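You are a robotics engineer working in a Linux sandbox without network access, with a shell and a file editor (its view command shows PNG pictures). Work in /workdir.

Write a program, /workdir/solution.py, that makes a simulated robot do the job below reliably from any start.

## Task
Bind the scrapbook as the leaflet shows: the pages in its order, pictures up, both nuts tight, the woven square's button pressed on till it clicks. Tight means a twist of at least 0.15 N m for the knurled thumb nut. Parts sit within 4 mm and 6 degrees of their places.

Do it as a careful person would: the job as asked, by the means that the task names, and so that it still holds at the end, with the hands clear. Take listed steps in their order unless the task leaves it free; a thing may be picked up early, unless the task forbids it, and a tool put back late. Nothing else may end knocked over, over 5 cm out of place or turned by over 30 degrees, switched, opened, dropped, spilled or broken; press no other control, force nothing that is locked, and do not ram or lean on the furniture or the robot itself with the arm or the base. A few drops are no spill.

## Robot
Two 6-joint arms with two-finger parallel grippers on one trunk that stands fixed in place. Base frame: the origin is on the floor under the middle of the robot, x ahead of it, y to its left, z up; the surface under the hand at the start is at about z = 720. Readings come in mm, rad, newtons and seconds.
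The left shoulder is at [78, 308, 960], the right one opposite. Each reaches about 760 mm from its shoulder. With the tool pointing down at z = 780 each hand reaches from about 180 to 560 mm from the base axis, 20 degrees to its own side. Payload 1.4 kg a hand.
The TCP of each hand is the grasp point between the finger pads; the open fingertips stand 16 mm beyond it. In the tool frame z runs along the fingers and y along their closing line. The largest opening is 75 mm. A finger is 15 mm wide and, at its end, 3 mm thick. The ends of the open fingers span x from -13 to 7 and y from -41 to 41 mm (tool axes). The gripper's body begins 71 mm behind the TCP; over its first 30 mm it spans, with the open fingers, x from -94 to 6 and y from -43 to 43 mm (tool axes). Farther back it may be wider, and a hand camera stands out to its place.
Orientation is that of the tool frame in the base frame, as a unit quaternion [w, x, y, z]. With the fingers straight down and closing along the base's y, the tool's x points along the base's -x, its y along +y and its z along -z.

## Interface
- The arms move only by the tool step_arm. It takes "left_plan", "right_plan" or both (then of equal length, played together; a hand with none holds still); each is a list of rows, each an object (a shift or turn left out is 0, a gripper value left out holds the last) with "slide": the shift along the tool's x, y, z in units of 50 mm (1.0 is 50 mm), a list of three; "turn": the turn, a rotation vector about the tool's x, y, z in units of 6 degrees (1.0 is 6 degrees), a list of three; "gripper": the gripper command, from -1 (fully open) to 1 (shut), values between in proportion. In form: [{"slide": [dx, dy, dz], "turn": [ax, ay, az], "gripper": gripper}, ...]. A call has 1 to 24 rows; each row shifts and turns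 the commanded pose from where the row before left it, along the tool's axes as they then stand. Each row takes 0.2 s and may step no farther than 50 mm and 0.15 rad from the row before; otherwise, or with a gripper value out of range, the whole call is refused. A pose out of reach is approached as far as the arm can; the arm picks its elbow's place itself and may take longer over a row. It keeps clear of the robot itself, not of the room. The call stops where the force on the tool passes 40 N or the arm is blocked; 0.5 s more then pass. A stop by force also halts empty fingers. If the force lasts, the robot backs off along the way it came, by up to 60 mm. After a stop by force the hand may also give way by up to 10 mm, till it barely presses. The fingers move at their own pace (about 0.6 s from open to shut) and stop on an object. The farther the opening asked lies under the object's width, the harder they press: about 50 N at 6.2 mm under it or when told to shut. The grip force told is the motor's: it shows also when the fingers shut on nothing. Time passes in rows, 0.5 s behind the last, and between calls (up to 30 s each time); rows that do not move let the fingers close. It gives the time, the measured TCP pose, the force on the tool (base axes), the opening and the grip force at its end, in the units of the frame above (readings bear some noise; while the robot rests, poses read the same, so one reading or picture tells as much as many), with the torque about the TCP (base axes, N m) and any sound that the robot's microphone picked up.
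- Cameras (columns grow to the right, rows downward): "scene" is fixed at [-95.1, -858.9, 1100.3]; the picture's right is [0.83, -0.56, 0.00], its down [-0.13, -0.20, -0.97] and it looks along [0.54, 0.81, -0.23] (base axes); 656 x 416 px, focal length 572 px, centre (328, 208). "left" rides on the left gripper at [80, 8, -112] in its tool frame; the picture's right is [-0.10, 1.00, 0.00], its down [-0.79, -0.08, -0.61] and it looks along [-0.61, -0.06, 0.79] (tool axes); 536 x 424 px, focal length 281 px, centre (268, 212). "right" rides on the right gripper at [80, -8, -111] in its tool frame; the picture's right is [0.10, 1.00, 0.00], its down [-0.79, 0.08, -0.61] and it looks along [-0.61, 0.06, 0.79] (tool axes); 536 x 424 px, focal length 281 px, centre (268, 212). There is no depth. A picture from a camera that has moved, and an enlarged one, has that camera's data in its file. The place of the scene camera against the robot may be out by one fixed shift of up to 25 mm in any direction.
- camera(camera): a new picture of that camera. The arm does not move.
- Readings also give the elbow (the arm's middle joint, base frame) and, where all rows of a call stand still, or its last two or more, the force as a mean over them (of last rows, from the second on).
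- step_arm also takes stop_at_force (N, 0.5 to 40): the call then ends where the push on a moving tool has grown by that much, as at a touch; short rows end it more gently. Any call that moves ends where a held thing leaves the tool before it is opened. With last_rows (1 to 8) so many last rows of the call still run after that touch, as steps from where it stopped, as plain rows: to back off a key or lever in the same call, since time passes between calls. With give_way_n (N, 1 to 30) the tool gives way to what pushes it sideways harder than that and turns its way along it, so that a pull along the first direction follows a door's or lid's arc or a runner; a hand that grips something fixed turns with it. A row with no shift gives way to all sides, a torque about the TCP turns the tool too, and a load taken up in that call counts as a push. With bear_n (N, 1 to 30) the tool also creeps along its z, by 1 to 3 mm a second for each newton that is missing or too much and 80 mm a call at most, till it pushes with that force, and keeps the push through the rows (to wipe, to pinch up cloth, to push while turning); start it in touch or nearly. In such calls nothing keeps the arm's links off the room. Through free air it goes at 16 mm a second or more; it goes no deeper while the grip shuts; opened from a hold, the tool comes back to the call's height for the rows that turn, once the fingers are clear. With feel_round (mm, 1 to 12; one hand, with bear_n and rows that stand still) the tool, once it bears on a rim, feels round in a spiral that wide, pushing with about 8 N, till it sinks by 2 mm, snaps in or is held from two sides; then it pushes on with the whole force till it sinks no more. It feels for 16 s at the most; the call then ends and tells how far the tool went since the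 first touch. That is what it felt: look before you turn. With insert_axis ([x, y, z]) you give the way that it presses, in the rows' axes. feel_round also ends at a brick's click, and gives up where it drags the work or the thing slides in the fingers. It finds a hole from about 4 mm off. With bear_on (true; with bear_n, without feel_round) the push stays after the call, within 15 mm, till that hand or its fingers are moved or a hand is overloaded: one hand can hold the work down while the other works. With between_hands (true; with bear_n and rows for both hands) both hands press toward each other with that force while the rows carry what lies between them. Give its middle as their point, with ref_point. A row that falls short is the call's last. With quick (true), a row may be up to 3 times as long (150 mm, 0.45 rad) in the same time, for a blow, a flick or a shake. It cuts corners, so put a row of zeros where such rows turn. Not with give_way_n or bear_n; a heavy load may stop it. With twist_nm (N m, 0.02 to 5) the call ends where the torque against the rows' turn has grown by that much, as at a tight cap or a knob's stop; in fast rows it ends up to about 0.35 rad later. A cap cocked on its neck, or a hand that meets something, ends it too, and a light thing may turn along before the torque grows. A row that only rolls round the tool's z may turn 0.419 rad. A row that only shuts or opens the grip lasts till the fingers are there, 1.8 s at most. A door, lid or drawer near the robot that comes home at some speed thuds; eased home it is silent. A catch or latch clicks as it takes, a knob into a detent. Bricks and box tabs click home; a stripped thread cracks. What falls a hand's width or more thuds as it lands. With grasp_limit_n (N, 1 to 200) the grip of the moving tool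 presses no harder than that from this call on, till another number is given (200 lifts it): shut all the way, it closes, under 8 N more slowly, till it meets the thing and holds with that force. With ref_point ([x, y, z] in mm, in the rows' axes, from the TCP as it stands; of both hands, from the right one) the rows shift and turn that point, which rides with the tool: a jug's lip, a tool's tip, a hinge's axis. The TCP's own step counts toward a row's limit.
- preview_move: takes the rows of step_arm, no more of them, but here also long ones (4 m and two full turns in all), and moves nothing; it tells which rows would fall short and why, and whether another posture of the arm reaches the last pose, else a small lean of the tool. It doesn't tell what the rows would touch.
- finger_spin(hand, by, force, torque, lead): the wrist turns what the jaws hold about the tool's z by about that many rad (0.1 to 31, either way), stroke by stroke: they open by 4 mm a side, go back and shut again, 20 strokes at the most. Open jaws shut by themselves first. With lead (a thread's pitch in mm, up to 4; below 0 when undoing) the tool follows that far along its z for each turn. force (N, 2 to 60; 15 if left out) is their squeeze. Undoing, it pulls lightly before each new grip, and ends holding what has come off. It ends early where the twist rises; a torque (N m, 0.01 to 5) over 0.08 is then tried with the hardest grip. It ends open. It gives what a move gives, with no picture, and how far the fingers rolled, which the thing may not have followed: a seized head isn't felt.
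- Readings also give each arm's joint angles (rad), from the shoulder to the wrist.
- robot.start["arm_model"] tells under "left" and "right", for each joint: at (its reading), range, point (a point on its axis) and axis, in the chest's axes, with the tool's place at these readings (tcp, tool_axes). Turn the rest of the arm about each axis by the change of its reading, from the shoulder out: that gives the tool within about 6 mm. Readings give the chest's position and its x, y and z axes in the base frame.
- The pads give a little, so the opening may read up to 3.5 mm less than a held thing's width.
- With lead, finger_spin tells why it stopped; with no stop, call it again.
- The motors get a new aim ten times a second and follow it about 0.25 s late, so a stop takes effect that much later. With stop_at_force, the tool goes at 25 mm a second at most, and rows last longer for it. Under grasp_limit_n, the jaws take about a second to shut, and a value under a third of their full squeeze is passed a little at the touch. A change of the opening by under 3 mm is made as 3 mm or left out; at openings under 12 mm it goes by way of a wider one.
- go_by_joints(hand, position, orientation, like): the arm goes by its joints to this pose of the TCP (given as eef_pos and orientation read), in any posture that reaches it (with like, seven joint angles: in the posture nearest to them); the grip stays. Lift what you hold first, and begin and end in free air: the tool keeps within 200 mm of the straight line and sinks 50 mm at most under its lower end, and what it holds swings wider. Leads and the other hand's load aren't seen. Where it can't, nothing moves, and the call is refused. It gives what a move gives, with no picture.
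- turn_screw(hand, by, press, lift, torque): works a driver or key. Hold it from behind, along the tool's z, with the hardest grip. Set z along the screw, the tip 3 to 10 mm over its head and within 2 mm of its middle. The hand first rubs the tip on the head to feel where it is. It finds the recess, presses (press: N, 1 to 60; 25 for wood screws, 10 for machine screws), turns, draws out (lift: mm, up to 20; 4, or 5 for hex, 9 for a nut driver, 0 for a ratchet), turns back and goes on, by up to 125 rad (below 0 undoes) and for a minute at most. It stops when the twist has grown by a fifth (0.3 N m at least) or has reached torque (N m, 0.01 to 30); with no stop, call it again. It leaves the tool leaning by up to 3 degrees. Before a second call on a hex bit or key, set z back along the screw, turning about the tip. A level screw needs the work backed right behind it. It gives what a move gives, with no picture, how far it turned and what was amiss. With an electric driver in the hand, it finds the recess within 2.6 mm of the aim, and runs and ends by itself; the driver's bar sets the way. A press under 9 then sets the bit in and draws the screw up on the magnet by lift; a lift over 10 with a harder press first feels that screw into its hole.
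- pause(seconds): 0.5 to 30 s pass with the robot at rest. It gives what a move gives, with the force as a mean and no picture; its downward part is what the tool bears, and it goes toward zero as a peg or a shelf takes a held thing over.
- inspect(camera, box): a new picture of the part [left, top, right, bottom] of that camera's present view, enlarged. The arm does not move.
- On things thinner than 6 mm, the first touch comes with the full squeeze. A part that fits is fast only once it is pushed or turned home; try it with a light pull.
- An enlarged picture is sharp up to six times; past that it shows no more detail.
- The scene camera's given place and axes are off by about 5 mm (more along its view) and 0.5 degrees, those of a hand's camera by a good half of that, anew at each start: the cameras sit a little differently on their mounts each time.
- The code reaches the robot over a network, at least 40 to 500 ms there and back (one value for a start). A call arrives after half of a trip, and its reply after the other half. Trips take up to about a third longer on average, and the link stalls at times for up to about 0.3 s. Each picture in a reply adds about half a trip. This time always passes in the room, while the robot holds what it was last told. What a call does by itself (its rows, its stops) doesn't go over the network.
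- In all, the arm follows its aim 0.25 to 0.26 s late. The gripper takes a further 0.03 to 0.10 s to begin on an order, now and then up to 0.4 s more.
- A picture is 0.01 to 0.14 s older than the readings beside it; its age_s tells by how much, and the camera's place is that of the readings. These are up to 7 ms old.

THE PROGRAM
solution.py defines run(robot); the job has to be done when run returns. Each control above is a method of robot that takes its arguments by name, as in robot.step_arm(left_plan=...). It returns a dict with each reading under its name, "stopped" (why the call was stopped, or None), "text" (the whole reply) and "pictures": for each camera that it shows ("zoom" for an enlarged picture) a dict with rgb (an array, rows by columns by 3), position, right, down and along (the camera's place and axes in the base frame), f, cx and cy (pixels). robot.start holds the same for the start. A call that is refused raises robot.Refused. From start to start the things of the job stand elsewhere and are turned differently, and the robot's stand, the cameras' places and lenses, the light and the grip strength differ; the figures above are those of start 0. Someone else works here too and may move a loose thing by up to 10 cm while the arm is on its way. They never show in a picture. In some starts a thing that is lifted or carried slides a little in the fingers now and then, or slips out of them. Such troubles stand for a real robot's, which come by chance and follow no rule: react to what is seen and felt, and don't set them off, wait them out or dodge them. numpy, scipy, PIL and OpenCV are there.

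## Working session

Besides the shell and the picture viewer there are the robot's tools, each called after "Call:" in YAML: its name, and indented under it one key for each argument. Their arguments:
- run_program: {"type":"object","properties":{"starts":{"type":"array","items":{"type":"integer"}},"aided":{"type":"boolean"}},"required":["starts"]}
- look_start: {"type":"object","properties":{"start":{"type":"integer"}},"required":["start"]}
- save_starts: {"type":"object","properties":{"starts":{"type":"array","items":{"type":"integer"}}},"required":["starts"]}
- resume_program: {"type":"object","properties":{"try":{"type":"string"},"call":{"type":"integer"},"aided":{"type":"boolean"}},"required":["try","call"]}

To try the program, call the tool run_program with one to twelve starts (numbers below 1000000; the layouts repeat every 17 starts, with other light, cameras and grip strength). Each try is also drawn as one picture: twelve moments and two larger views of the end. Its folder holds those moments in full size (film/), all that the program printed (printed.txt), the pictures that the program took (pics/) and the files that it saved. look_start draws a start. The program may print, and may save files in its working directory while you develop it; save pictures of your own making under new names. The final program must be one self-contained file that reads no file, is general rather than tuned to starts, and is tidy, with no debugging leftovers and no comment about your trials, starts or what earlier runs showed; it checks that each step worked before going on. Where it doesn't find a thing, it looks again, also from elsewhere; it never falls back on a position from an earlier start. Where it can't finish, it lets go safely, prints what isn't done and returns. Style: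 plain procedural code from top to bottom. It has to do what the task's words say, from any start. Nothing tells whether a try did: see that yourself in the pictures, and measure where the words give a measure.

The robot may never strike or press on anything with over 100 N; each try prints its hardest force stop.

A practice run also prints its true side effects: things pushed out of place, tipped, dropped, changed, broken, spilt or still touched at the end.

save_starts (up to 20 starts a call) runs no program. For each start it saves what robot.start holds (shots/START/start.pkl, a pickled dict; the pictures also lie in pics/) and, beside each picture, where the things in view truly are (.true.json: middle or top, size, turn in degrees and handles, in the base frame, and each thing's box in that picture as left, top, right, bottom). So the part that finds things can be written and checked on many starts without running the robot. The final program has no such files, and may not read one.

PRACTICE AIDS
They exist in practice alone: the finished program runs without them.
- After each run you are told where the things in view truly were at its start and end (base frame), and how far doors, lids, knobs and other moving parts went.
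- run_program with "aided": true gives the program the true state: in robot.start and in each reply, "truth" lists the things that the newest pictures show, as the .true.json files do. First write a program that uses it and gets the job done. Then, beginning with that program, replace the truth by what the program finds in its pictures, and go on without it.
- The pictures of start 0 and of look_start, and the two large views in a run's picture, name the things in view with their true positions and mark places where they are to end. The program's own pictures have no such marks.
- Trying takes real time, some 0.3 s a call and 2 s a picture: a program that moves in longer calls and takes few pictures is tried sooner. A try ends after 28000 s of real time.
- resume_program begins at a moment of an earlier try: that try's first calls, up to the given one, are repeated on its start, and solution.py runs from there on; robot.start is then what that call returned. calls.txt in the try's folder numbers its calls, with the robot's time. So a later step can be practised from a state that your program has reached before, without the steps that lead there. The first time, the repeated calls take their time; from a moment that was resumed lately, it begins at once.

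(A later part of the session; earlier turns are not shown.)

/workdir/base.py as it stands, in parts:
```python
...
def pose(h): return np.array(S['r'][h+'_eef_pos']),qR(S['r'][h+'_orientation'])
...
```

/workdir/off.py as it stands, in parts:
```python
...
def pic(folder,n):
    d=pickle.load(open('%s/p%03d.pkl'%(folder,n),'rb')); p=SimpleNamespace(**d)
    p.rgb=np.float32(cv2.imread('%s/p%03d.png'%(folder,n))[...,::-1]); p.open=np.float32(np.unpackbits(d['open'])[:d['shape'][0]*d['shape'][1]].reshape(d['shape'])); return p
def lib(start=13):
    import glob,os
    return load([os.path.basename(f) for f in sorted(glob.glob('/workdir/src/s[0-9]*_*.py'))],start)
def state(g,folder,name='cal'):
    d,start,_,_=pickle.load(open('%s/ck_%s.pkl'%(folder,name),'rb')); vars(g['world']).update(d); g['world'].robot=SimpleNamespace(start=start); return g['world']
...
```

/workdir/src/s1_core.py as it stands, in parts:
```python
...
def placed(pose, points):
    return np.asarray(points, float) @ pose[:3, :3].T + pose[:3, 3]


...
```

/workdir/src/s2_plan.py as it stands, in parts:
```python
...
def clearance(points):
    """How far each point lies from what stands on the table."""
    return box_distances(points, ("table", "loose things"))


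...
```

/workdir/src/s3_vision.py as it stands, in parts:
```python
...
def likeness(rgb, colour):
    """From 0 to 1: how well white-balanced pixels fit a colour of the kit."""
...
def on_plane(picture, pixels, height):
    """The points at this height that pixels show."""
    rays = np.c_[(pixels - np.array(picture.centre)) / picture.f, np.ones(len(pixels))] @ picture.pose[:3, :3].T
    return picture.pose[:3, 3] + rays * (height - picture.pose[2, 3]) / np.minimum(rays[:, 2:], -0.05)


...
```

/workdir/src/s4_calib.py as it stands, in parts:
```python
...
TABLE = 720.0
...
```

View /tmp/m1.png

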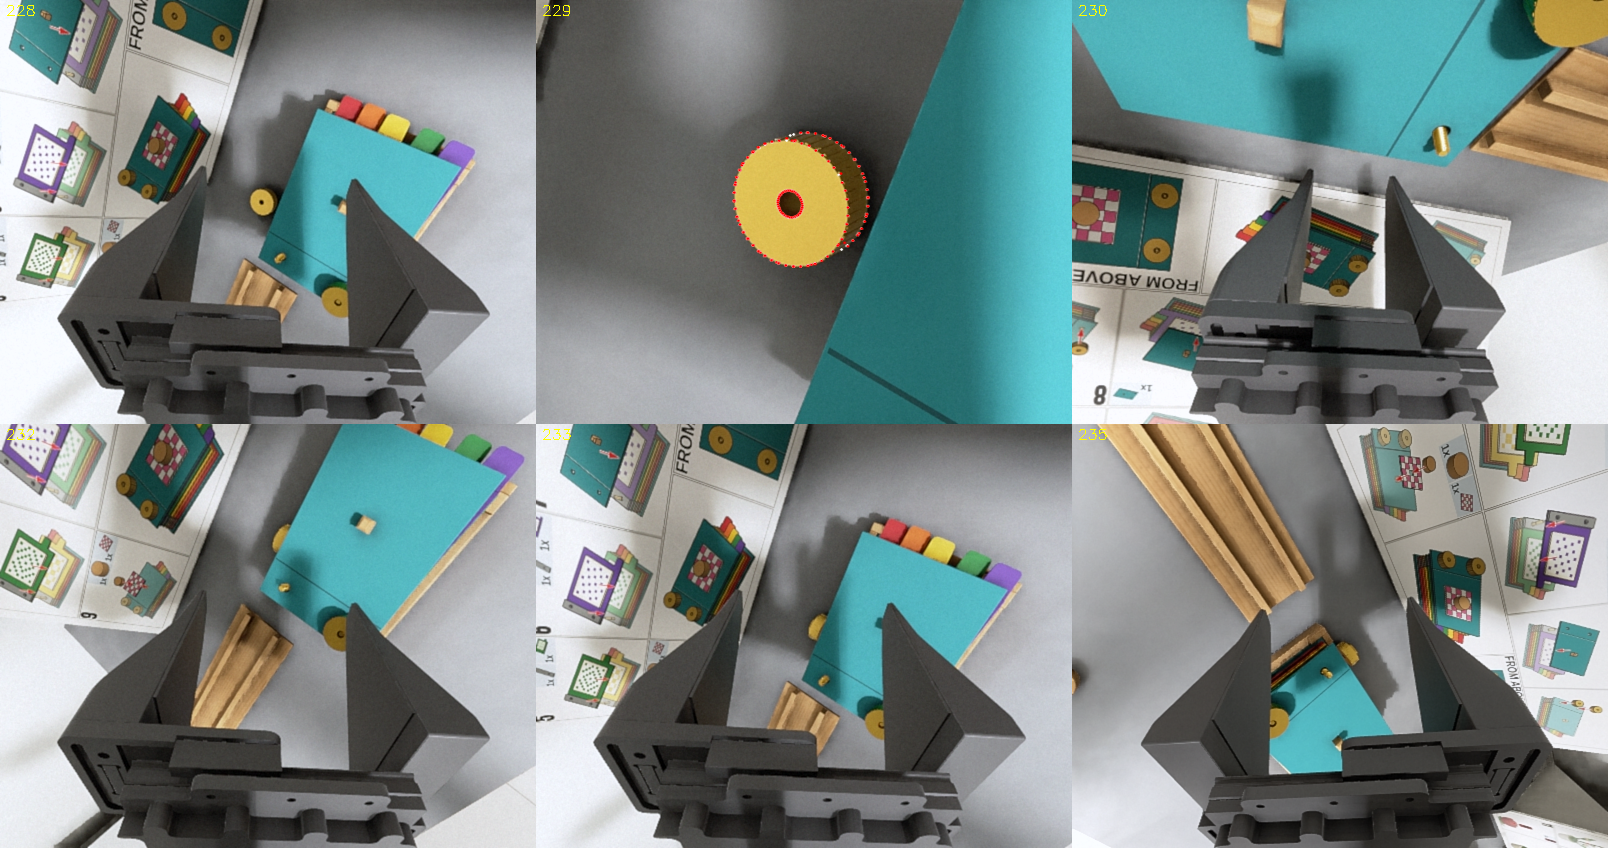

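View /tmp/m.png

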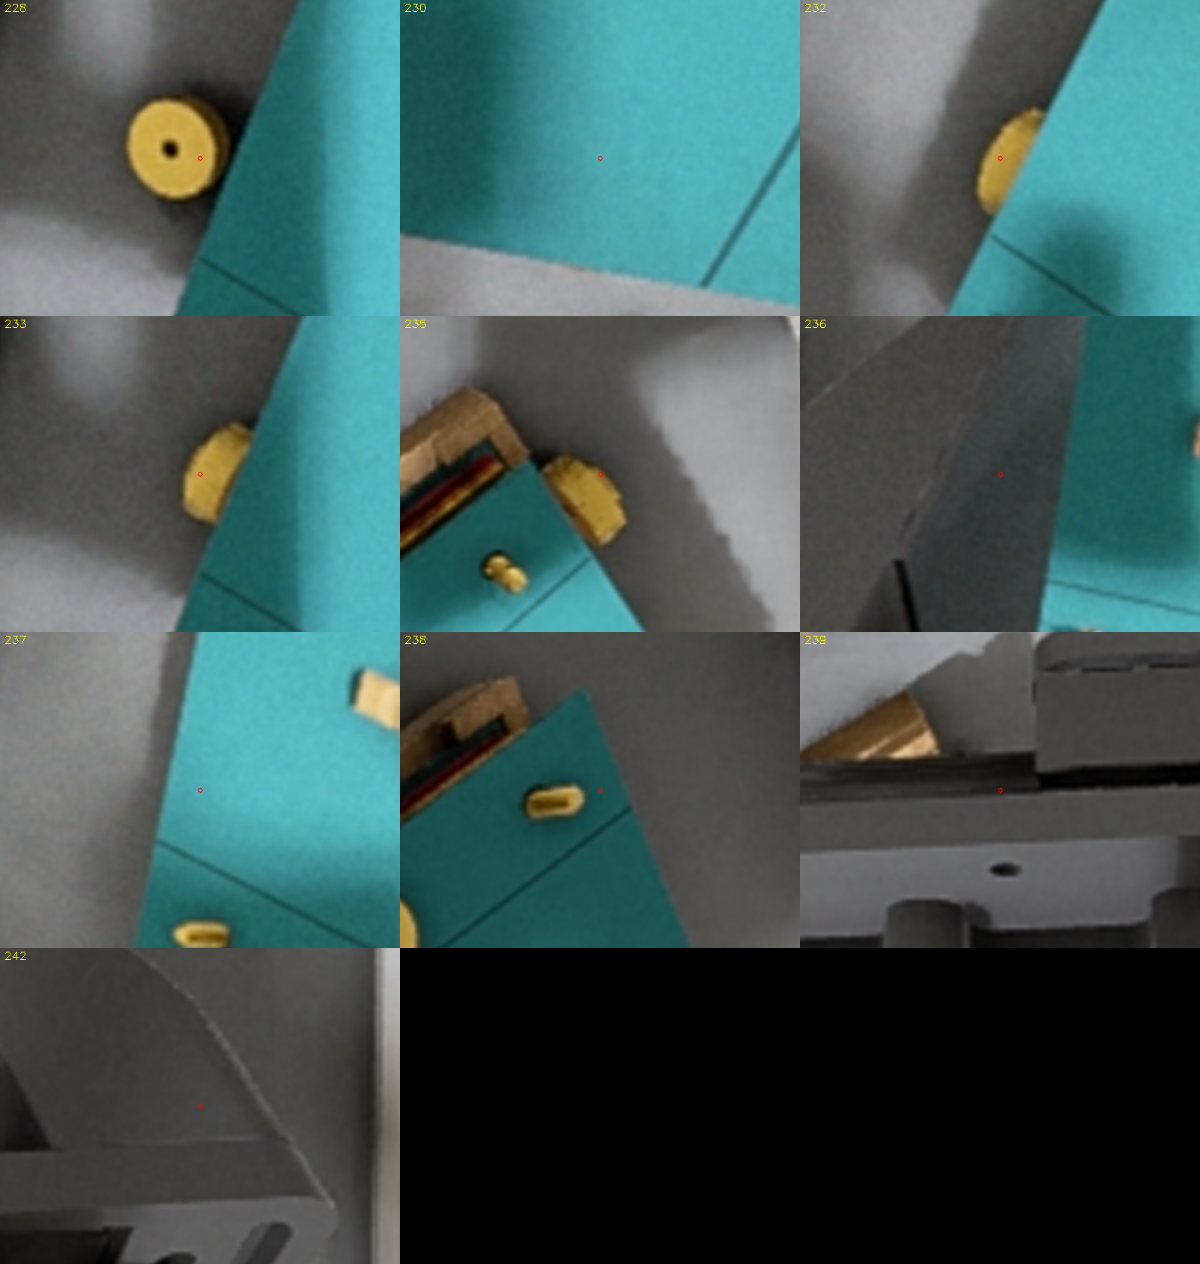

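```bash
cd /workdir && for d in runs/036_start* runs/034_start13[23]; do echo "== $d"; grep -E "nut plan|button plan|grip nut|grip button|LOST|(nut|button) score .* share 0.[6-9]|near" $d/notes.txt | tail -13 | grep -E "nut|button|LOST" | cut -c1-110; done | head -150
```

```text
== runs/036_start136
 953 p188 nut score 0.80 share 0.81 [-87.35 -71.65 -17.74  -0.01   0.    -0.  ]
 953 p188 nut plan 1.81 right 130 there 1.00 tilt 10 grip 0
 971 p190   grip nut 23.8 50.0
1454 p228 nut score 0.68 share 0.79 [ 77.97 -81.67 -17.9    0.03   0.01   0.  ]
1454 p228 nut plan 1.90 right 0 there 1.00 tilt 10 grip 0
1472 p230   grip nut 22.4 50.0
2001 p290 button score 0.87 share 0.81 [164.38 303.3  -18.67  -0.11   0.21   0.  ]
2001 p290 button plan 1.63 left -40 there 0.98 tilt 35 grip 0
2022 p292   grip button 22.3 49.7
== runs/036_start137
 875 p182 nut score 0.84 share 0.91 [-88.88  98.49 -17.39   0.05  -0.01   0.  ]
 875 p182 nut plan 1.71 left -90 there 1.00 tilt 10 grip 0
 895 p184   grip nut 23.6 54.0
1344 p222 nut score 0.59 share 0.88 [206.97 329.26 -18.56  -0.12   0.03   0.  ]
1344 p222 nut plan 1.90 left 60 there 1.00 tilt 10 grip 0
1362 p224   grip nut 22.1 53.9
1857 p276 button score 0.91 share 0.83 [116.65 312.77 -19.58  -0.13   0.09   0.  ]
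1857 p276 button plan 1.81 left 0 there 0.96 tilt 15 grip 0
1872 p278   grip button 22.1 54.1
== runs/036_start138
 998 p170 nut score 0.82 share 0.90 [102.04 -98.33 -17.08  -0.03  -0.17   0.  ]
 998 p170 nut plan 1.53 right 20 there 1.00 tilt 20 grip 0
1018 p172   grip nut 22.2 53.1
1609 p218 nut score 0.88 share 0.91 [212.92 278.38 -18.01   0.07  -0.07  -0.  ]
1609 p218 nut plan 1.24 left -30 there 0.69 tilt 45 grip 0
1633 p220   grip nut 22.0 53.1
2314 p278 button score 0.69 share 0.77 [ 80.52  28.15 -19.56  -0.04   0.04  -0.  ]
2314 p278 button plan 1.25 right 10 there 0.98 tilt 25 grip 0
2346 p280   grip button 23.0 53.0
== runs/036_start139
1075 p191 nut score 0.71 share 0.85 [-110.2   -53.17  -17.04    0.04   -0.01    0.  ]
1075 p191 nut plan 1.90 left -60 there 1.00 tilt 10 grip 0
1092 p193   grip nut 22.3 57.1
1612 p233 nut score 0.69 share 0.88 [106.72 116.33 -18.27   0.04   0.01   0.  ]
1612 p233 nut plan 1.80 left 0 there 1.00 tilt 20 grip 0
1635 p235   grip nut 23.6 56.6
2174 p285 button score 0.77 share 0.82 [-117.3   196.84  -18.68   -0.02    0.01    0.  ]
2174 p285 button plan 1.85 left 70 there 0.95 tilt 10 grip 0
2194 p287   grip button 22.3 56.9
== runs/036_start140
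 945 p178 nut score 0.75 share 0.84 [-94.5   73.84 -17.7    0.04  -0.01  -0.  ]
 945 p178 nut plan 1.90 right 60 there 1.00 tilt 10 grip 0
 960 p180   grip nut 23.2 52.2
1461 p220 nut score 0.80 share 0.91 [-154.65  317.59  -17.92    0.02    0.02    0.  ]
1461 p220 nut plan 1.68 left -70 there 0.88 tilt 20 grip 0
1481 p222   grip nut 22.4 52.6
2080 p286 button score 0.88 share 0.80 [-93.67 201.05 -20.03   0.02  -0.06  -0.  ]
2080 p286 button plan 1.82 right -50 there 0.95 tilt 10 grip 0
2110 p288   grip button 22.4 51.5
== runs/036_start141
 963 p187 nut score 0.69 share 0.86 [-82.99  -2.17 -17.9   -0.02   0.01  -0.  ]
 963 p187 nut plan 1.45 left -10 there 1.00 tilt 20 grip 0
 980 p189   grip nut 22.3 49.6
1416 p227 nut score 0.68 share 0.90 [102.37 -46.55 -18.58   0.02  -0.03  -0.  ]
1416 p227 nut plan 1.70 left -30 there 1.00 tilt 20 grip 0
1432 p229   grip nut 23.7 50.4
1912 p281 button score 0.85 share 0.83 [-77.13 187.82 -19.82  -0.03   0.     0.  ]
1912 p281 button plan 1.85 left 0 there 0.95 tilt 10 grip 0
1928 p283   grip button 22.3 50.3
== runs/036_start143
 868 p172 nut score 0.81 share 0.83 [ -51.66 -112.13  -17.79    0.02    0.     -0.  ]
 868 p172 nut plan 1.85 right 70 there 1.00 tilt 15 grip 0
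 883 p174   grip nut 22.1 53.5
1347 p213 nut score 0.69 share 0.86 [  43.44 -147.51  -16.76   -0.02   -0.06   -0.  ]
1347 p213 nut plan 1.71 right 90 there 0.91 tilt 20 grip 0
1364 p215   grip nut 22.4 53.9
1920 p269 button score 0.75 share 0.82 [-38.75 169.9  -18.52  -0.19   0.09  -0.  ]
1920 p269 button plan 1.76 left 0 there 0.96 tilt 20 grip 0
1936 p271   grip button 22.1 54.6
== runs/036_start145
1472 p229 nut plan 1.85 left -10 there 1.00 tilt 15 grip 0
1488 p231   grip nut 23.3 57.1
1490 p231 LOST left 0.0 23.3
1494 p233 nut score 0.80 share 0.85 [-74.68 346.72 -17.47   0.06  -0.05   0.  ]
1494 p233 nut plan 1.85 left -20 there 1.00 tilt 15 grip 0
1511 p235   grip nut 23.6 56.7
2033 p290 button score 0.93 share 0.83 [-45.21 154.67 -19.    -0.16   0.07   0.  ]
2033 p290 button plan 1.81 left 0 there 0.96 tilt 15 grip 0
2050 p292   grip button 22.6 56.7
== runs/036_start148
 914 p172 nut score 0.85 share 0.90 [-152.2   106.4   -17.64    0.     -0.01   -0.  ]
 914 p172 nut plan 1.90 left -20 there 1.00 tilt 10 grip 0
 940 p174   grip nut 23.5 58.9
1419 p212 nut score 0.80 share 0.83 [-144.57 -112.93  -17.69    0.02   -0.      0.  ]
1419 p212 nut plan 1.80 left -30 there 1.00 tilt 20 grip 0
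1448 p214   grip nut 22.2 58.9
2030 p278 button score 0.88 share 0.78 [-46.53 171.83 -18.56  -0.2    0.06  -0.  ]
2030 p278 button plan 1.73 left 0 there 0.98 tilt 25 grip 0
2051 p280   grip button 22.2 59.1
== runs/036_start152
1113 p180 nut score 0.77 share 0.80 [-111.85  -51.65  -17.72   -0.01   -0.02    0.  ]
1113 p180 nut plan 1.80 right 0 there 1.00 tilt 20 grip 0
1136 p182   grip nut 22.8 60.0
1737 p229 nut score 0.66 share 0.90 [ 77.93  31.99 -16.78  -0.02   0.     0.  ]
1737 p229 nut plan 1.33 right 10 there 0.67 tilt 25 grip 0
1770 p231   grip nut 22.1 59.9
1773 p231 LOST right 0.0 22.1
== runs/034_start132
 899 p169 nut score 0.75 share 0.82 [-126.82    1.82  -17.48   -0.01   -0.02   -0.  ]
 899 p169 nut plan (np.float64(0.9), 'left', np.int64(50), 10)
 925 p171   grip nut 23.0 49.8
1397 p208 nut score 0.76 share 0.90 [ 85.15 -71.64 -16.87   0.04  -0.04   0.  ]
1397 p208 nut plan (np.float64(0.4177590488034042), 'right', np.int64(10), 25)
1416 p210   grip nut 23.8 49.9
1419 p210 LOST right 0.0 23.8
1431 p213 nut score 0.74 share 0.80 [  81.15 -122.75  -18.56   -0.     -0.02   -0.  ]
1431 p213 nut plan (np.float64(0.4177590488034042), 'right', np.int64(0), 25)
1457 p215   grip nut 22.8 50.1
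== runs/034_start133
 916 p170 nut plan (np.float64(0.85), 'left', np.int64(-50), 15)
 934 p172   grip nut 23.5 54.1
1408 p213 nut score 0.63 share 0.92 [256.59 242.7  -16.55   0.01  -0.27  -0.  ]
1408 p213 nut plan (np.float64(0.2584811241233561), 'left', np.int64(-10), 40)
1462 p222 nut score 0.66 share 0.90 [327.46 309.56 -16.26   0.08  -0.39  -0.  ]
1484 p225 nut score 0.53 share 0.67 [327.59 299.14 -18.08  -0.14   0.03  -0.  ]
1510 p230 nut score 0.67 share 0.91 [327.68 309.55 -15.99   0.1   -0.38  -0.  ]
1532 p233 nut score 0.53 share 0.68 [327.08 298.25 -17.31  -0.13   0.05  -0.  ]
1558 p238 nut score 0.65 share 0.90 [327.57 309.48 -15.96   0.08  -0.39  -0.  ]
1580 p241 nut score 0.51 share 0.62 [328.08 299.61 -18.41  -0.1    0.     0.  ]
1606 p246 nut score 0.66 share 0.90 [327.65 309.75 -16.05   0.09  -0.38  -0.  ]
```

```bash
cd /workdir && cat x18.py x19.py; ls runs/034_start133 | grep -v "^[pf][0-9]"; grep -n "nut" runs/034_start133/notes.txt | head -20; cat cks.txt
```

```text
from x10 import *
from multiprocessing import Pool
ENDS={0:249,14:170,2:187,10:235,1:250,6:180}
def setup(s):
    B=L[s][0]
    w.boxes={}; put_box("table", np.eye(4), (150, -900, 600), (1000, 900, TABLE)); put_box("loose things", np.eye(4), (150, -900, 600), (1000, 900, TABLE + 20)); put_box("platform", np.eye(4), (-60, -400, 780), (182, 400, 862))
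    w.leaflet_end=ENDS.get(s,250); w.book=shift(*B,738); note_furniture(); w.boxes.pop('pages'); put_box('book',w.book,(-48,-80,0),(48,67,28)); w.stack=28; w.cover=on_spine(25); w.nuts=0
def job(s):
    setup(s); rng=np.random.default_rng(s); out=[]
    for n in L[s][1:]:
        k=0
        while k<8:
            a,r=rng.uniform(0,6.28),rng.uniform(50,100); p=np.add(n,(r*np.cos(a),r*np.sin(a)))
            if box_distances(np.array([[*p,725.]]),('table','loose things'))[0]<15 or p[0]<L[s][0][0]-165 or p[1]>L[s][0][1]+335 or p[0]>L[s][0][0]+320: continue
            k+=1
            best=max((best_yaw(h,[shift(*p,720)],ROUND_GRIPS[t],39,np.arange(-130,131,20))[0],h,t) for h in HANDS for t in (10,20,30,40,45))
            out.append((s,p.round(),(p-L[s][0]).round(),round(best[0],2),best[1:],box_distances(np.array([[*p,725.]]),('table','loose things'))[0].round()))
    return out
if __name__=='__main__':
    R=sum(Pool(4).map(job,list(L)),[])
    print(len(R),sum(r[3]<=0 for r in R))
    for r in R:
        if r[3]<0.1: print(r)
from x18 import *
C=[(0,657,160),(1,210,0),(1,216,94),(1,610,195),(2,747,190),(2,764,194),(2,737,179),(2,677,182),(2,743,276),(2,774,190),(3,231,309),(6,672,174),(10,737,217),(10,699,177),(11,600,-182),(14,749,178),(14,739,210),(14,761,167),(14,682,122),(14,763,229)]
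def job(c):
    setup(c[0]); out=[]; g['note']=lambda *a: out.append('%.2f %s w%s z%s'%(a[1],a[2],a[3][:2].round(1),a[5].round(2))); g['reach_for']=lambda *a:None
    t=time.time(); rake('nut',shift(*c[1:],720)); print(c,len(out),max(out,key=lambda s:float(s.split()[0])) if out else None,'%.0fs'%(time.time()-t),flush=True)
if __name__=='__main__': Pool(2).map(job,C)
calls.txt
ck_00cal.pkl
ck_01red.pkl
ck_02spacer.pkl
ck_03orange.pkl
ck_04spacer.pkl
ck_05yellow.pkl
ck_06spacer.pkl
ck_07green.pkl
ck_08spacer.pkl
ck_09purple.pkl
ck_10spacer.pkl
ck_11cover.pkl
ck_12nut.pkl
ck_13nut.pkl
film
film.png
log.pkl
notes.txt
pics
printed.txt
solution.py
184: 896 p166 ---- nut
185: 916 p170 nut score 0.82 share 0.91 [-111.73  353.94  -18.2    -0.07    0.02    0.  ]
186: 916 p170 nut plan (np.float64(0.85), 'left', np.int64(-50), 15)
188: 934 p172   grip nut 23.5 54.1
201: 965 p185   nut 0.86 [-27.7    2.39  33.25   0.01   0.08   0.  ]
203: 987 p186   nut 0.84 [-27.42   2.73  33.43  -0.02   0.01   0.  ]
205:1006 p187   nut 0.85 [-27.15   2.94  33.19  -0.03   0.04   0.  ]
207:1025 p188   nut 0.84 [-27.48   3.14  33.05   0.04  -0.02   0.  ]
209:1042 p189   nut 0.85 [-27.18   2.38  32.83   0.05  -0.13  -0.  ]
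211:1063 p190   nut 0.85 [-27.43   2.97  32.49  -0.04   0.06   0.  ]
213:1082 p191   nut 0.84 [-27.17   2.32  32.15   0.05   0.01   0.  ]
215:1103 p192   nut 0.85 [-27.48   3.05  32.02   0.04   0.06   0.  ]
217:1122 p193   nut 0.85 [-27.22   2.48  31.83   0.11  -0.    -0.  ]
219:1144 p194   nut 0.85 [-27.35   2.49  31.81   0.01  -0.1   -0.  ]
221:1162 p195   nut 0.84 [-27.55   3.07  31.4   -0.1    0.12   0.  ]
223:1181 p196   nut 0.81 [-27.97   2.86  30.66  -0.02   0.06   0.  ]
225:1203 p197   nut 0.81 [-28.11   2.86  30.57   0.02  -0.05   0.  ]
227:1222 p198   nut 0.81 [-27.66   2.57  30.45  -0.1    0.01  -0.  ]
229:1242 p199   nut 0.81 [-27.19   2.71  30.23  -0.07   0.03   0.  ]
231:1261 p200   nut 0.83 [-26.68   2.28  30.28  -0.04  -0.12   0.  ]
/workdir/runs/024_start0/ck_purple.pkl
/workdir/runs/024_start1/ck_purple.pkl
/workdir/runs/024_start16/ck_purple.pkl
/workdir/runs/024_start3/ck_purple.pkl
```

```bash
cd /workdir && cat > an38.py <<'EOF'
from off import *
import glob,re,time
g=lib(0); globals().update({k:g[k] for k in 'likeness clearance on_plane placed inv TABLE'.split()})
def patches(p):
    rgb=cv2.blur(p.rgb,(2,2))
    mask=np.uint8(likeness(rgb,"thread")*p.open>0.5)
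    px=np.argwhere(mask)[:,::-1]+0.5
    if not len(px): return
    mask[mask>0]=np.min([clearance(on_plane(p,px,TABLE+z)) for z in range(0,50,7)],axis=0)>1.5
    n,lab=cv2.connectedComponents(cv2.morphologyEx(mask,cv2.MORPH_OPEN,np.ones((3,3))))
    hsv=cv2.cvtColor(rgb,cv2.COLOR_RGB2HSV)
    for k in range(1,n):
        px=np.argwhere(lab==k)[:,::-1]+0.5
        mid,size,yaw=cv2.minAreaRect(np.float32(on_plane(p,px,TABLE+11)[:,:2]))
        if min(size)>3 and 12<max(size)<40: yield mid,size,yaw,np.median(hsv[lab==k],axis=0)
for f in sorted(glob.glob('runs/036_start*')):
    w=state(g,f,'12nut'); t=open(f+'/notes.txt').read()
    ns=[int(x) for x in re.findall(r'p(\d+) ---- (?:nut|button)',t)][:3]
    print(f,[np.array(m.split(),float)[:2].round() for m in re.findall(r'(?:nut|button) score [\d.]+ share 0.[7-9]\d \[([^\]]*)',t)])
    seen=[]
    for n in sorted({k for a in ns for k in range(a+1,a+(14 if '152' in f else 6))}):
        p=pic(f,n)
        if p.f>400 or p.pose[2,3]<TABLE+190: continue
        for mid,size,yaw,c in patches(p):
            xy=placed(inv(w.book),[*mid,TABLE])[:2]
            if '152' in f or all(np.linalg.norm(xy-s)>8 for s in seen): print('   ',n,xy.round(),np.round(size),round(yaw),c)
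            seen.append(xy)
EOF
time python3 an38.py
```

```text
runs/036_start136 [array([-87., -72.]), array([ 78., -82.]), array([164., 303.])]
    187 [-86. -72.] [25. 27.] 78 [ 43.51   0.7  147.75]
    187 [ 79. -85.] [13. 20.] 75 [ 45.79   0.6  175.  ]
    284 [-10.  87.] [ 4. 13.] 87 [ 45.17   0.61 187.75]
    284 [ 42. 593.] [21. 11.] 80 [34.67  0.32 33.5 ]
    288 [22. 87.] [ 6. 17.] 90 [ 43.22   0.7  138.5 ]
runs/036_start137 [array([-89.,  98.]), array([207., 329.]), array([117., 313.])]
    181 [-88.  99.] [30. 28.] 26 [ 41.67   0.76 124.  ]
    181 [112. 306.] [35. 23.] 43 [ 32.98   0.4  205.  ]
    181 [ 413. -274.] [ 9. 19.] 83 [ 36.56   0.46 155.12]
    221 [205. 325.] [39. 25.] 49 [ 41.33   0.59 144.25]
    221 [ 655. -396.] [12. 31.] 26 [37.94  0.56 88.25]
runs/036_start138 [array([102., -98.]), array([213., 278.]), array([81., 28.])]
    168 [80. 31.] [21.  8.] 89 [ 32.72   0.5  156.12]
    168 [-29. 388.] [25.  5.] 82 [37.19  0.33 46.12]
    168 [ -4. 449.] [20.  9.] 54 [37.33  0.36 27.25]
    169 [104. -95.] [26. 31.] 75 [ 43.3    0.68 205.75]
    209 [-64.  -6.] [ 7. 16.] 11 [32.    0.36 28.75]
    209 [-65.  11.] [16.  6.] 74 [31.3   0.37 31.5 ]
    209 [-3. 87.] [ 8. 26.] 88 [ 42.62   0.6  163.5 ]
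    210 [-31.  97.] [ 7. 21.] 89 [ 41.61   0.75 141.75]
    272 [79. 72.] [12.  4.] 90 [ 42.71   0.53 166.12]
    272 [63. 86.] [ 6. 21.] 89 [ 42.88   0.54 181.75]
    276 [41. 96.] [ 6. 23.] 89 [ 42.36   0.72 163.  ]
runs/036_start139 [array([-110.,  -53.]), array([107., 116.]), array([-117.,  197.])]
    190 [-113.  195.] [33. 26.] 76 [ 33.56   0.45 164.75]
    190 [-111.  -51.] [27. 29.] 75 [ 42.14   0.8  100.25]
    230 [-200.  -68.] [ 4. 33.] 1 [35.16  0.45 68.25]
    230 [-2. 87.] [ 5. 18.] 89 [ 43.29   0.64 177.75]
    231 [ 284. -260.] [12. 15.] 58 [37.89  0.59 97.  ]
    232 [108. 112.] [21. 32.] 69 [ 42.83   0.68 171.5 ]
runs/036_start140 [array([-94.,  74.]), array([-94.,  74.]), array([-155.,  318.]), array([-94., 201.])]
    173 [-199.  -25.] [20.  3.] 89 [31.89  0.41 74.5 ]
    173 [-96.  73.] [26. 28.] 28 [ 41.82   0.73 148.12]
    217 [-2. 87.] [24.  8.] 0 [ 42.65   0.58 201.62]
    219 [-93. 201.] [22. 23.] 3 [ 38.7    0.37 178.75]
    219 [-156.  316.] [26. 30.] 39 [ 41.59   0.74 117.25]
runs/036_start141 [array([-83.,  -2.]), array([102., -47.]), array([-77., 188.])]
    186 [-73. 185.] [32. 24.] 79 [ 34.17   0.44 166.25]
    186 [-80.  -1.] [26. 30.] 78 [ 42.54   0.74 129.5 ]
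    186 [100. -47.] [27. 36.] 80 [ 42.22   0.67 147.38]
    226 [-4. 87.] [17.  4.] 2 [ 42.2    0.61 170.  ]
runs/036_start143 [array([ -52., -112.]), array([  43., -148.]), array([-39., 170.])]
    170 [ -61. -101.] [19.  6.] 36 [ 41.02   0.6  140.  ]
    170 [134. 104.] [14.  5.] 80 [40.8   0.35 26.25]
    170 [-65.   7.] [ 9. 35.] 0 [37.5   0.36 41.25]
    170 [-67.  57.] [11. 20.] 0 [38.53  0.34 41.12]
    170 [-200.  -41.] [29.  8.] 88 [34.15  0.4  68.  ]
    170 [-198.   -2.] [ 5. 23.] 6 [33.83  0.36 92.75]
    170 [-40. 164.] [29. 23.] 52 [ 39.91   0.38 209.  ]
    170 [-371.  -20.] [17.  8.] 8 [36.67  0.34 23.75]
    170 [-233.  152.] [13. 11.] 46 [34.56  0.33 47.62]
    170 [-393.    4.] [14. 20.] 46 [37.5   0.35 23.  ]
    170 [-19. 415.] [23.  6.] 81 [44.31  0.34 47.5 ]
    170 [  0. 451.] [ 5. 17.] 22 [39.54  0.35 43.75]
    170 [-318.  130.] [22.  9.] 47 [31.23  0.34 35.75]
    171 [495.   7.] [32.  5.] 20 [ 37.41   0.51 117.75]
    171 [  44. -147.] [28. 27.] 21 [ 43.56   0.73 173.25]
    171 [ -51. -112.] [28. 25.] 11 [ 43.76   0.68 183.5 ]
    171 [332. 476.] [18.  6.] 68 [ 40.54   0.35 173.88]
    171 [-73. 121.] [24.  8.] 53 [36.    0.34 26.  ]
    211 [-4. 87.] [ 9. 27.] 90 [ 43.14   0.58 166.5 ]
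    211 [-232.  -30.] [15. 21.] 77 [38.33  0.33 27.  ]
    211 [-267.  -21.] [ 7. 21.] 81 [41.54  0.33 28.5 ]
    212 [-30.  97.] [ 9. 25.] 90 [ 41.74   0.76 133.75]
    212 [-69. 128.] [14.  8.] 52 [37.5   0.34 26.  ]
    268 [69. 80.] [17. 34.] 49 [ 43.23   0.55 181.25]
runs/036_start145 [array([-119.,   40.]), array([-75., 347.]), array([-75., 347.]), array([-45., 155.])]
    183 [-199.  -67.] [ 3. 13.] 3 [34.75  0.41 59.5 ]
    183 [-119.   40.] [28. 26.] 45 [ 42.38   0.76 128.25]
    183 [-199.  -44.] [ 3. 15.] 3 [33.83  0.37 71.25]
    183 [-47. 149.] [27. 24.] 36 [ 37.03   0.37 221.5 ]
    183 [-67. 341.] [14. 38.] 6 [ 41.05   0.62 140.25]
    223 [-3. 89.] [27.  9.] 1 [ 43.35   0.6  160.12]
    224 [-31.  99.] [ 9. 24.] 89 [ 41.92   0.77 113.75]
    227 [-37. 156.] [22. 23.] 15 [ 36.39   0.38 204.75]
    227 [ 332. -304.] [10. 30.] 42 [ 39.69   0.46 185.25]
runs/036_start148 [array([-152.,  106.]), array([-145., -113.]), array([-47., 172.])]
    171 [-145. -112.] [26. 25.] 39 [ 43.05   0.7  161.62]
    171 [-47. 166.] [29. 21.] 48 [ 38.48   0.36 211.  ]
    171 [-152.  105.] [25. 28.] 37 [ 42.39   0.71 142.  ]
    211 [-4. 87.] [ 7. 22.] 90 [ 43.26   0.54 220.  ]
    211 [-53. 158.] [10. 23.] 69 [ 32.32   0.47 168.62]
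    211 [-41. 171.] [ 6. 12.] 30 [ 45.9    0.33 249.38]
    277 [77. 73.] [15.  4.] 89 [ 43.36   0.51 180.75]
    277 [63. 87.] [ 6. 21.] 90 [ 43.45   0.54 192.38]
runs/036_start152 [array([-112.,  -52.]), array([78., 32.])]
    179 [82. 36.] [13. 27.] 0 [ 42.81   0.63 193.75]
    179 [-112.  -51.] [25. 26.] 74 [ 42.94   0.67 179.75]
    179 [-124.  149.] [28. 23.] 74 [ 33.66   0.44 192.38]
    185 [ 129. -166.] [ 4. 13.] 65 [33.38  0.57 68.38]
    185 [554. 115.] [27. 17.] 7 [ 35.6    0.39 111.5 ]
    227 [84. 36.] [11. 26.] 3 [ 42.44   0.6  189.75]
    227 [-4. 85.] [21.  6.] 2 [ 43.4    0.53 172.88]
    227 [-124.  149.] [28. 23.] 74 [ 33.99   0.43 195.25]
    228 [78. 32.] [32. 29.] 87 [ 43.66   0.64 197.12]
    228 [335. 292.] [28. 10.] 75 [ 48.3    0.34 219.25]
    228 [345. 330.] [23.  6.] 60 [ 46.5    0.31 221.5 ]
    228 [-31.  94.] [ 7. 21.] 90 [ 42.65   0.69 163.  ]
    232 [69. 31.] [10. 27.] 2 [ 42.97   0.59 161.5 ]
    232 [-26.  82.] [12.  4.] 1 [ 41.56   0.69 123.25]
    233 [68. 28.] [14. 31.] 1 [ 42.82   0.63 150.38]
    233 [-29.  93.] [16.  7.] 0 [ 42.36   0.7  155.5 ]
    235 [66. 29.] [16. 34.] 0 [ 41.17   0.68 132.75]
    235 [-108.  148.] [16.  4.] 48 [32.39  0.47 89.75]
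    236 [ 139. -182.] [ 6. 22.] 1 [ 33.55   0.45 169.25]
    237 [-4. 85.] [20.  6.] 2 [ 43.2    0.52 182.12]
    237 [-123.  149.] [26. 24.] 32 [ 34.15   0.43 206.25]
    238 [-122.  153.] [24. 24.] 55 [ 34.41   0.43 186.5 ]
    239 [-108.  158.] [29. 12.] 63 [ 32.99   0.45 204.25]
    242 [-122.  158.] [26. 23.] 77 [ 34.18   0.44 173.  ]
    242 [ 129. -166.] [ 8. 36.] 28 [32.44  0.63 51.  ]
    243 [71. 29.] [ 9. 26.] 1 [ 42.45   0.58 169.75]
    243 [400. 307.] [13.  5.] 34 [ 52.32   0.32 242.38]
    244 [68. 28.] [14. 31.] 0 [ 42.57   0.62 161.38]
    244 [-31.  94.] [ 7. 22.] 90 [ 42.45   0.69 162.5 ]
real	0m8.589s
user	0m7.728s
sys	0m0.621s
```

```bash
cd /workdir && cat x10.py | head -20; time python3 x19.py
```

```text
from off import *
import time
g=lib(0); globals().update(g); w=g['world']
L={0:((395,-133),(311,-205),(476,-212),(560,172)),1:((345,-83),(259,16),(558,247),(465,230)),2:((495,-33),(598,-125),(701,245),(572,0)),3:((395,67),(285,16),(506,179),(284,265)),
4:((445,-83),(291,234),(351,-10),(352,118)),5:((445,67),(364,67),(550,20),(374,256)),6:((495,-33),(375,227),(392,-112),(614,121)),7:((445,-33),(393,-144),(488,-179),(408,137)),
8:((445,-83),(307,-38),(463,259),(299,124)),9:((445,17),(326,57),(374,363),(401,170)),10:((445,-83),(380,-203),(647,225),(530,-9)),11:((495,-33),(411,201),(580,-126),(345,73)),
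12:((495,17),(344,124),(351,-96),(450,189)),13:((445,17),(319,22),(528,-54),(351,89)),14:((445,-83),(326,269),(694,161),(601,152)),15:((495,17),(485,135),(550,-80),(600,-63)),16:((495,-83),(572,-48),(572,-48),(374,70))}
if __name__=='__main__':
  for s,(B,n1,n2,b) in L.items():
    w.boxes={}; put_box("table", np.eye(4), (150, -900, 600), (1000, 900, TABLE)); put_box("platform", np.eye(4), (-60, -400, 780), (182, 400, 862))
    w.book=shift(*B,738); note_furniture(); w.boxes.pop('pages'); put_box('book',w.book,(-48,-80,0),(48,67,38)); w.stack=28
    out=[]
    for n in (n1,n2):
        for post in HOLES:
            t=time.time(); p=plan_nut(shift(*n,720),[post])
            out.append('none' if p is None else '%.2f %s t%.0f y%.0f %s'%(p[0],p[1][0],np.degrees(np.arccos(-p[2][2,2])),heading(p[3]),list(map(int,sweep(p[1],on_post(post,28),p[2])))))
    print(s,' | '.join(out),'%.1fs'%(time.time()-t))
(0, 657, 160) 1 0.65 left w[-1.   0.3] z[ 0.54 -0.54 -0.64] 6s
(1, 610, 195) 2 0.66 left w[-1.   0.3] z[ 0.54 -0.54 -0.64] 11s
(2, 747, 190) 1 0.13 left w[-1.   0.3] z[ 0.84 -0.22 -0.5 ] 7s
(1, 210, 0) 5 -0.85 left w[0.3 1. ] z[ 0.   -0.93 -0.37] 15s
(2, 764, 194) 2 0.10 left w[-0.7  0.7] z[ 0.84 -0.22 -0.5 ] 14s
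(1, 216, 94) 5 -0.91 left w[ 0.3 -1. ] z[ 0.   -0.26 -0.97] 16s
(2, 737, 179) 1 0.13 left w[-0.7  0.7] z[ 0.75 -0.43 -0.5 ] 7s
(2, 677, 182) 2 0.60 left w[-0.3  1. ] z[ 0.54 -0.54 -0.64] 12s
(2, 743, 276) 1 0.24 left w[-1.   0.3] z[ 0.74 -0.2  -0.64] 7s
(10, 737, 217) 2 0.13 left w[-0.7  0.7] z[ 0.75 -0.43 -0.5 ] 14s
(2, 774, 190) 5 -0.01 left w[-0.3  1. ] z[ 0.84 -0.22 -0.5 ] 35s
(10, 699, 177) 1 0.39 left w[-0.7  0.7] z[ 0.66 -0.38 -0.64] 7s
(11, 600, -182) 1 0.55 right w[-1.   0.3] z[ 0.55 -0.15 -0.82] 5s
(14, 749, 178) 1 0.23 left w[-1.   0.3] z[ 0.66 -0.38 -0.64] 7s
(3, 231, 309) 5 -0.41 left w[ 0.3 -1. ] z[ 0.   -0.26 -0.97] 23s
(14, 739, 210) 1 0.60 left w[-1.   0.3] z[ 0.66 -0.38 -0.64] 7s
(14, 761, 167) 1 0.11 left w[-1.   0.3] z[ 0.75 -0.43 -0.5 ] 8s
(6, 672, 174) 2 0.63 left w[-0.3  1. ] z[ 0.55 -0.15 -0.82] 14s
(14, 682, 122) 1 0.52 left w[-0.7  0.7] z[ 0.66 -0.38 -0.64] 7s
(14, 763, 229) 1 0.13 left w[-1.   0.3] z[ 0.87  0.   -0.5 ] 7s
real	1m59.510s
user	3m47.549s
sys	0m0.091s
```

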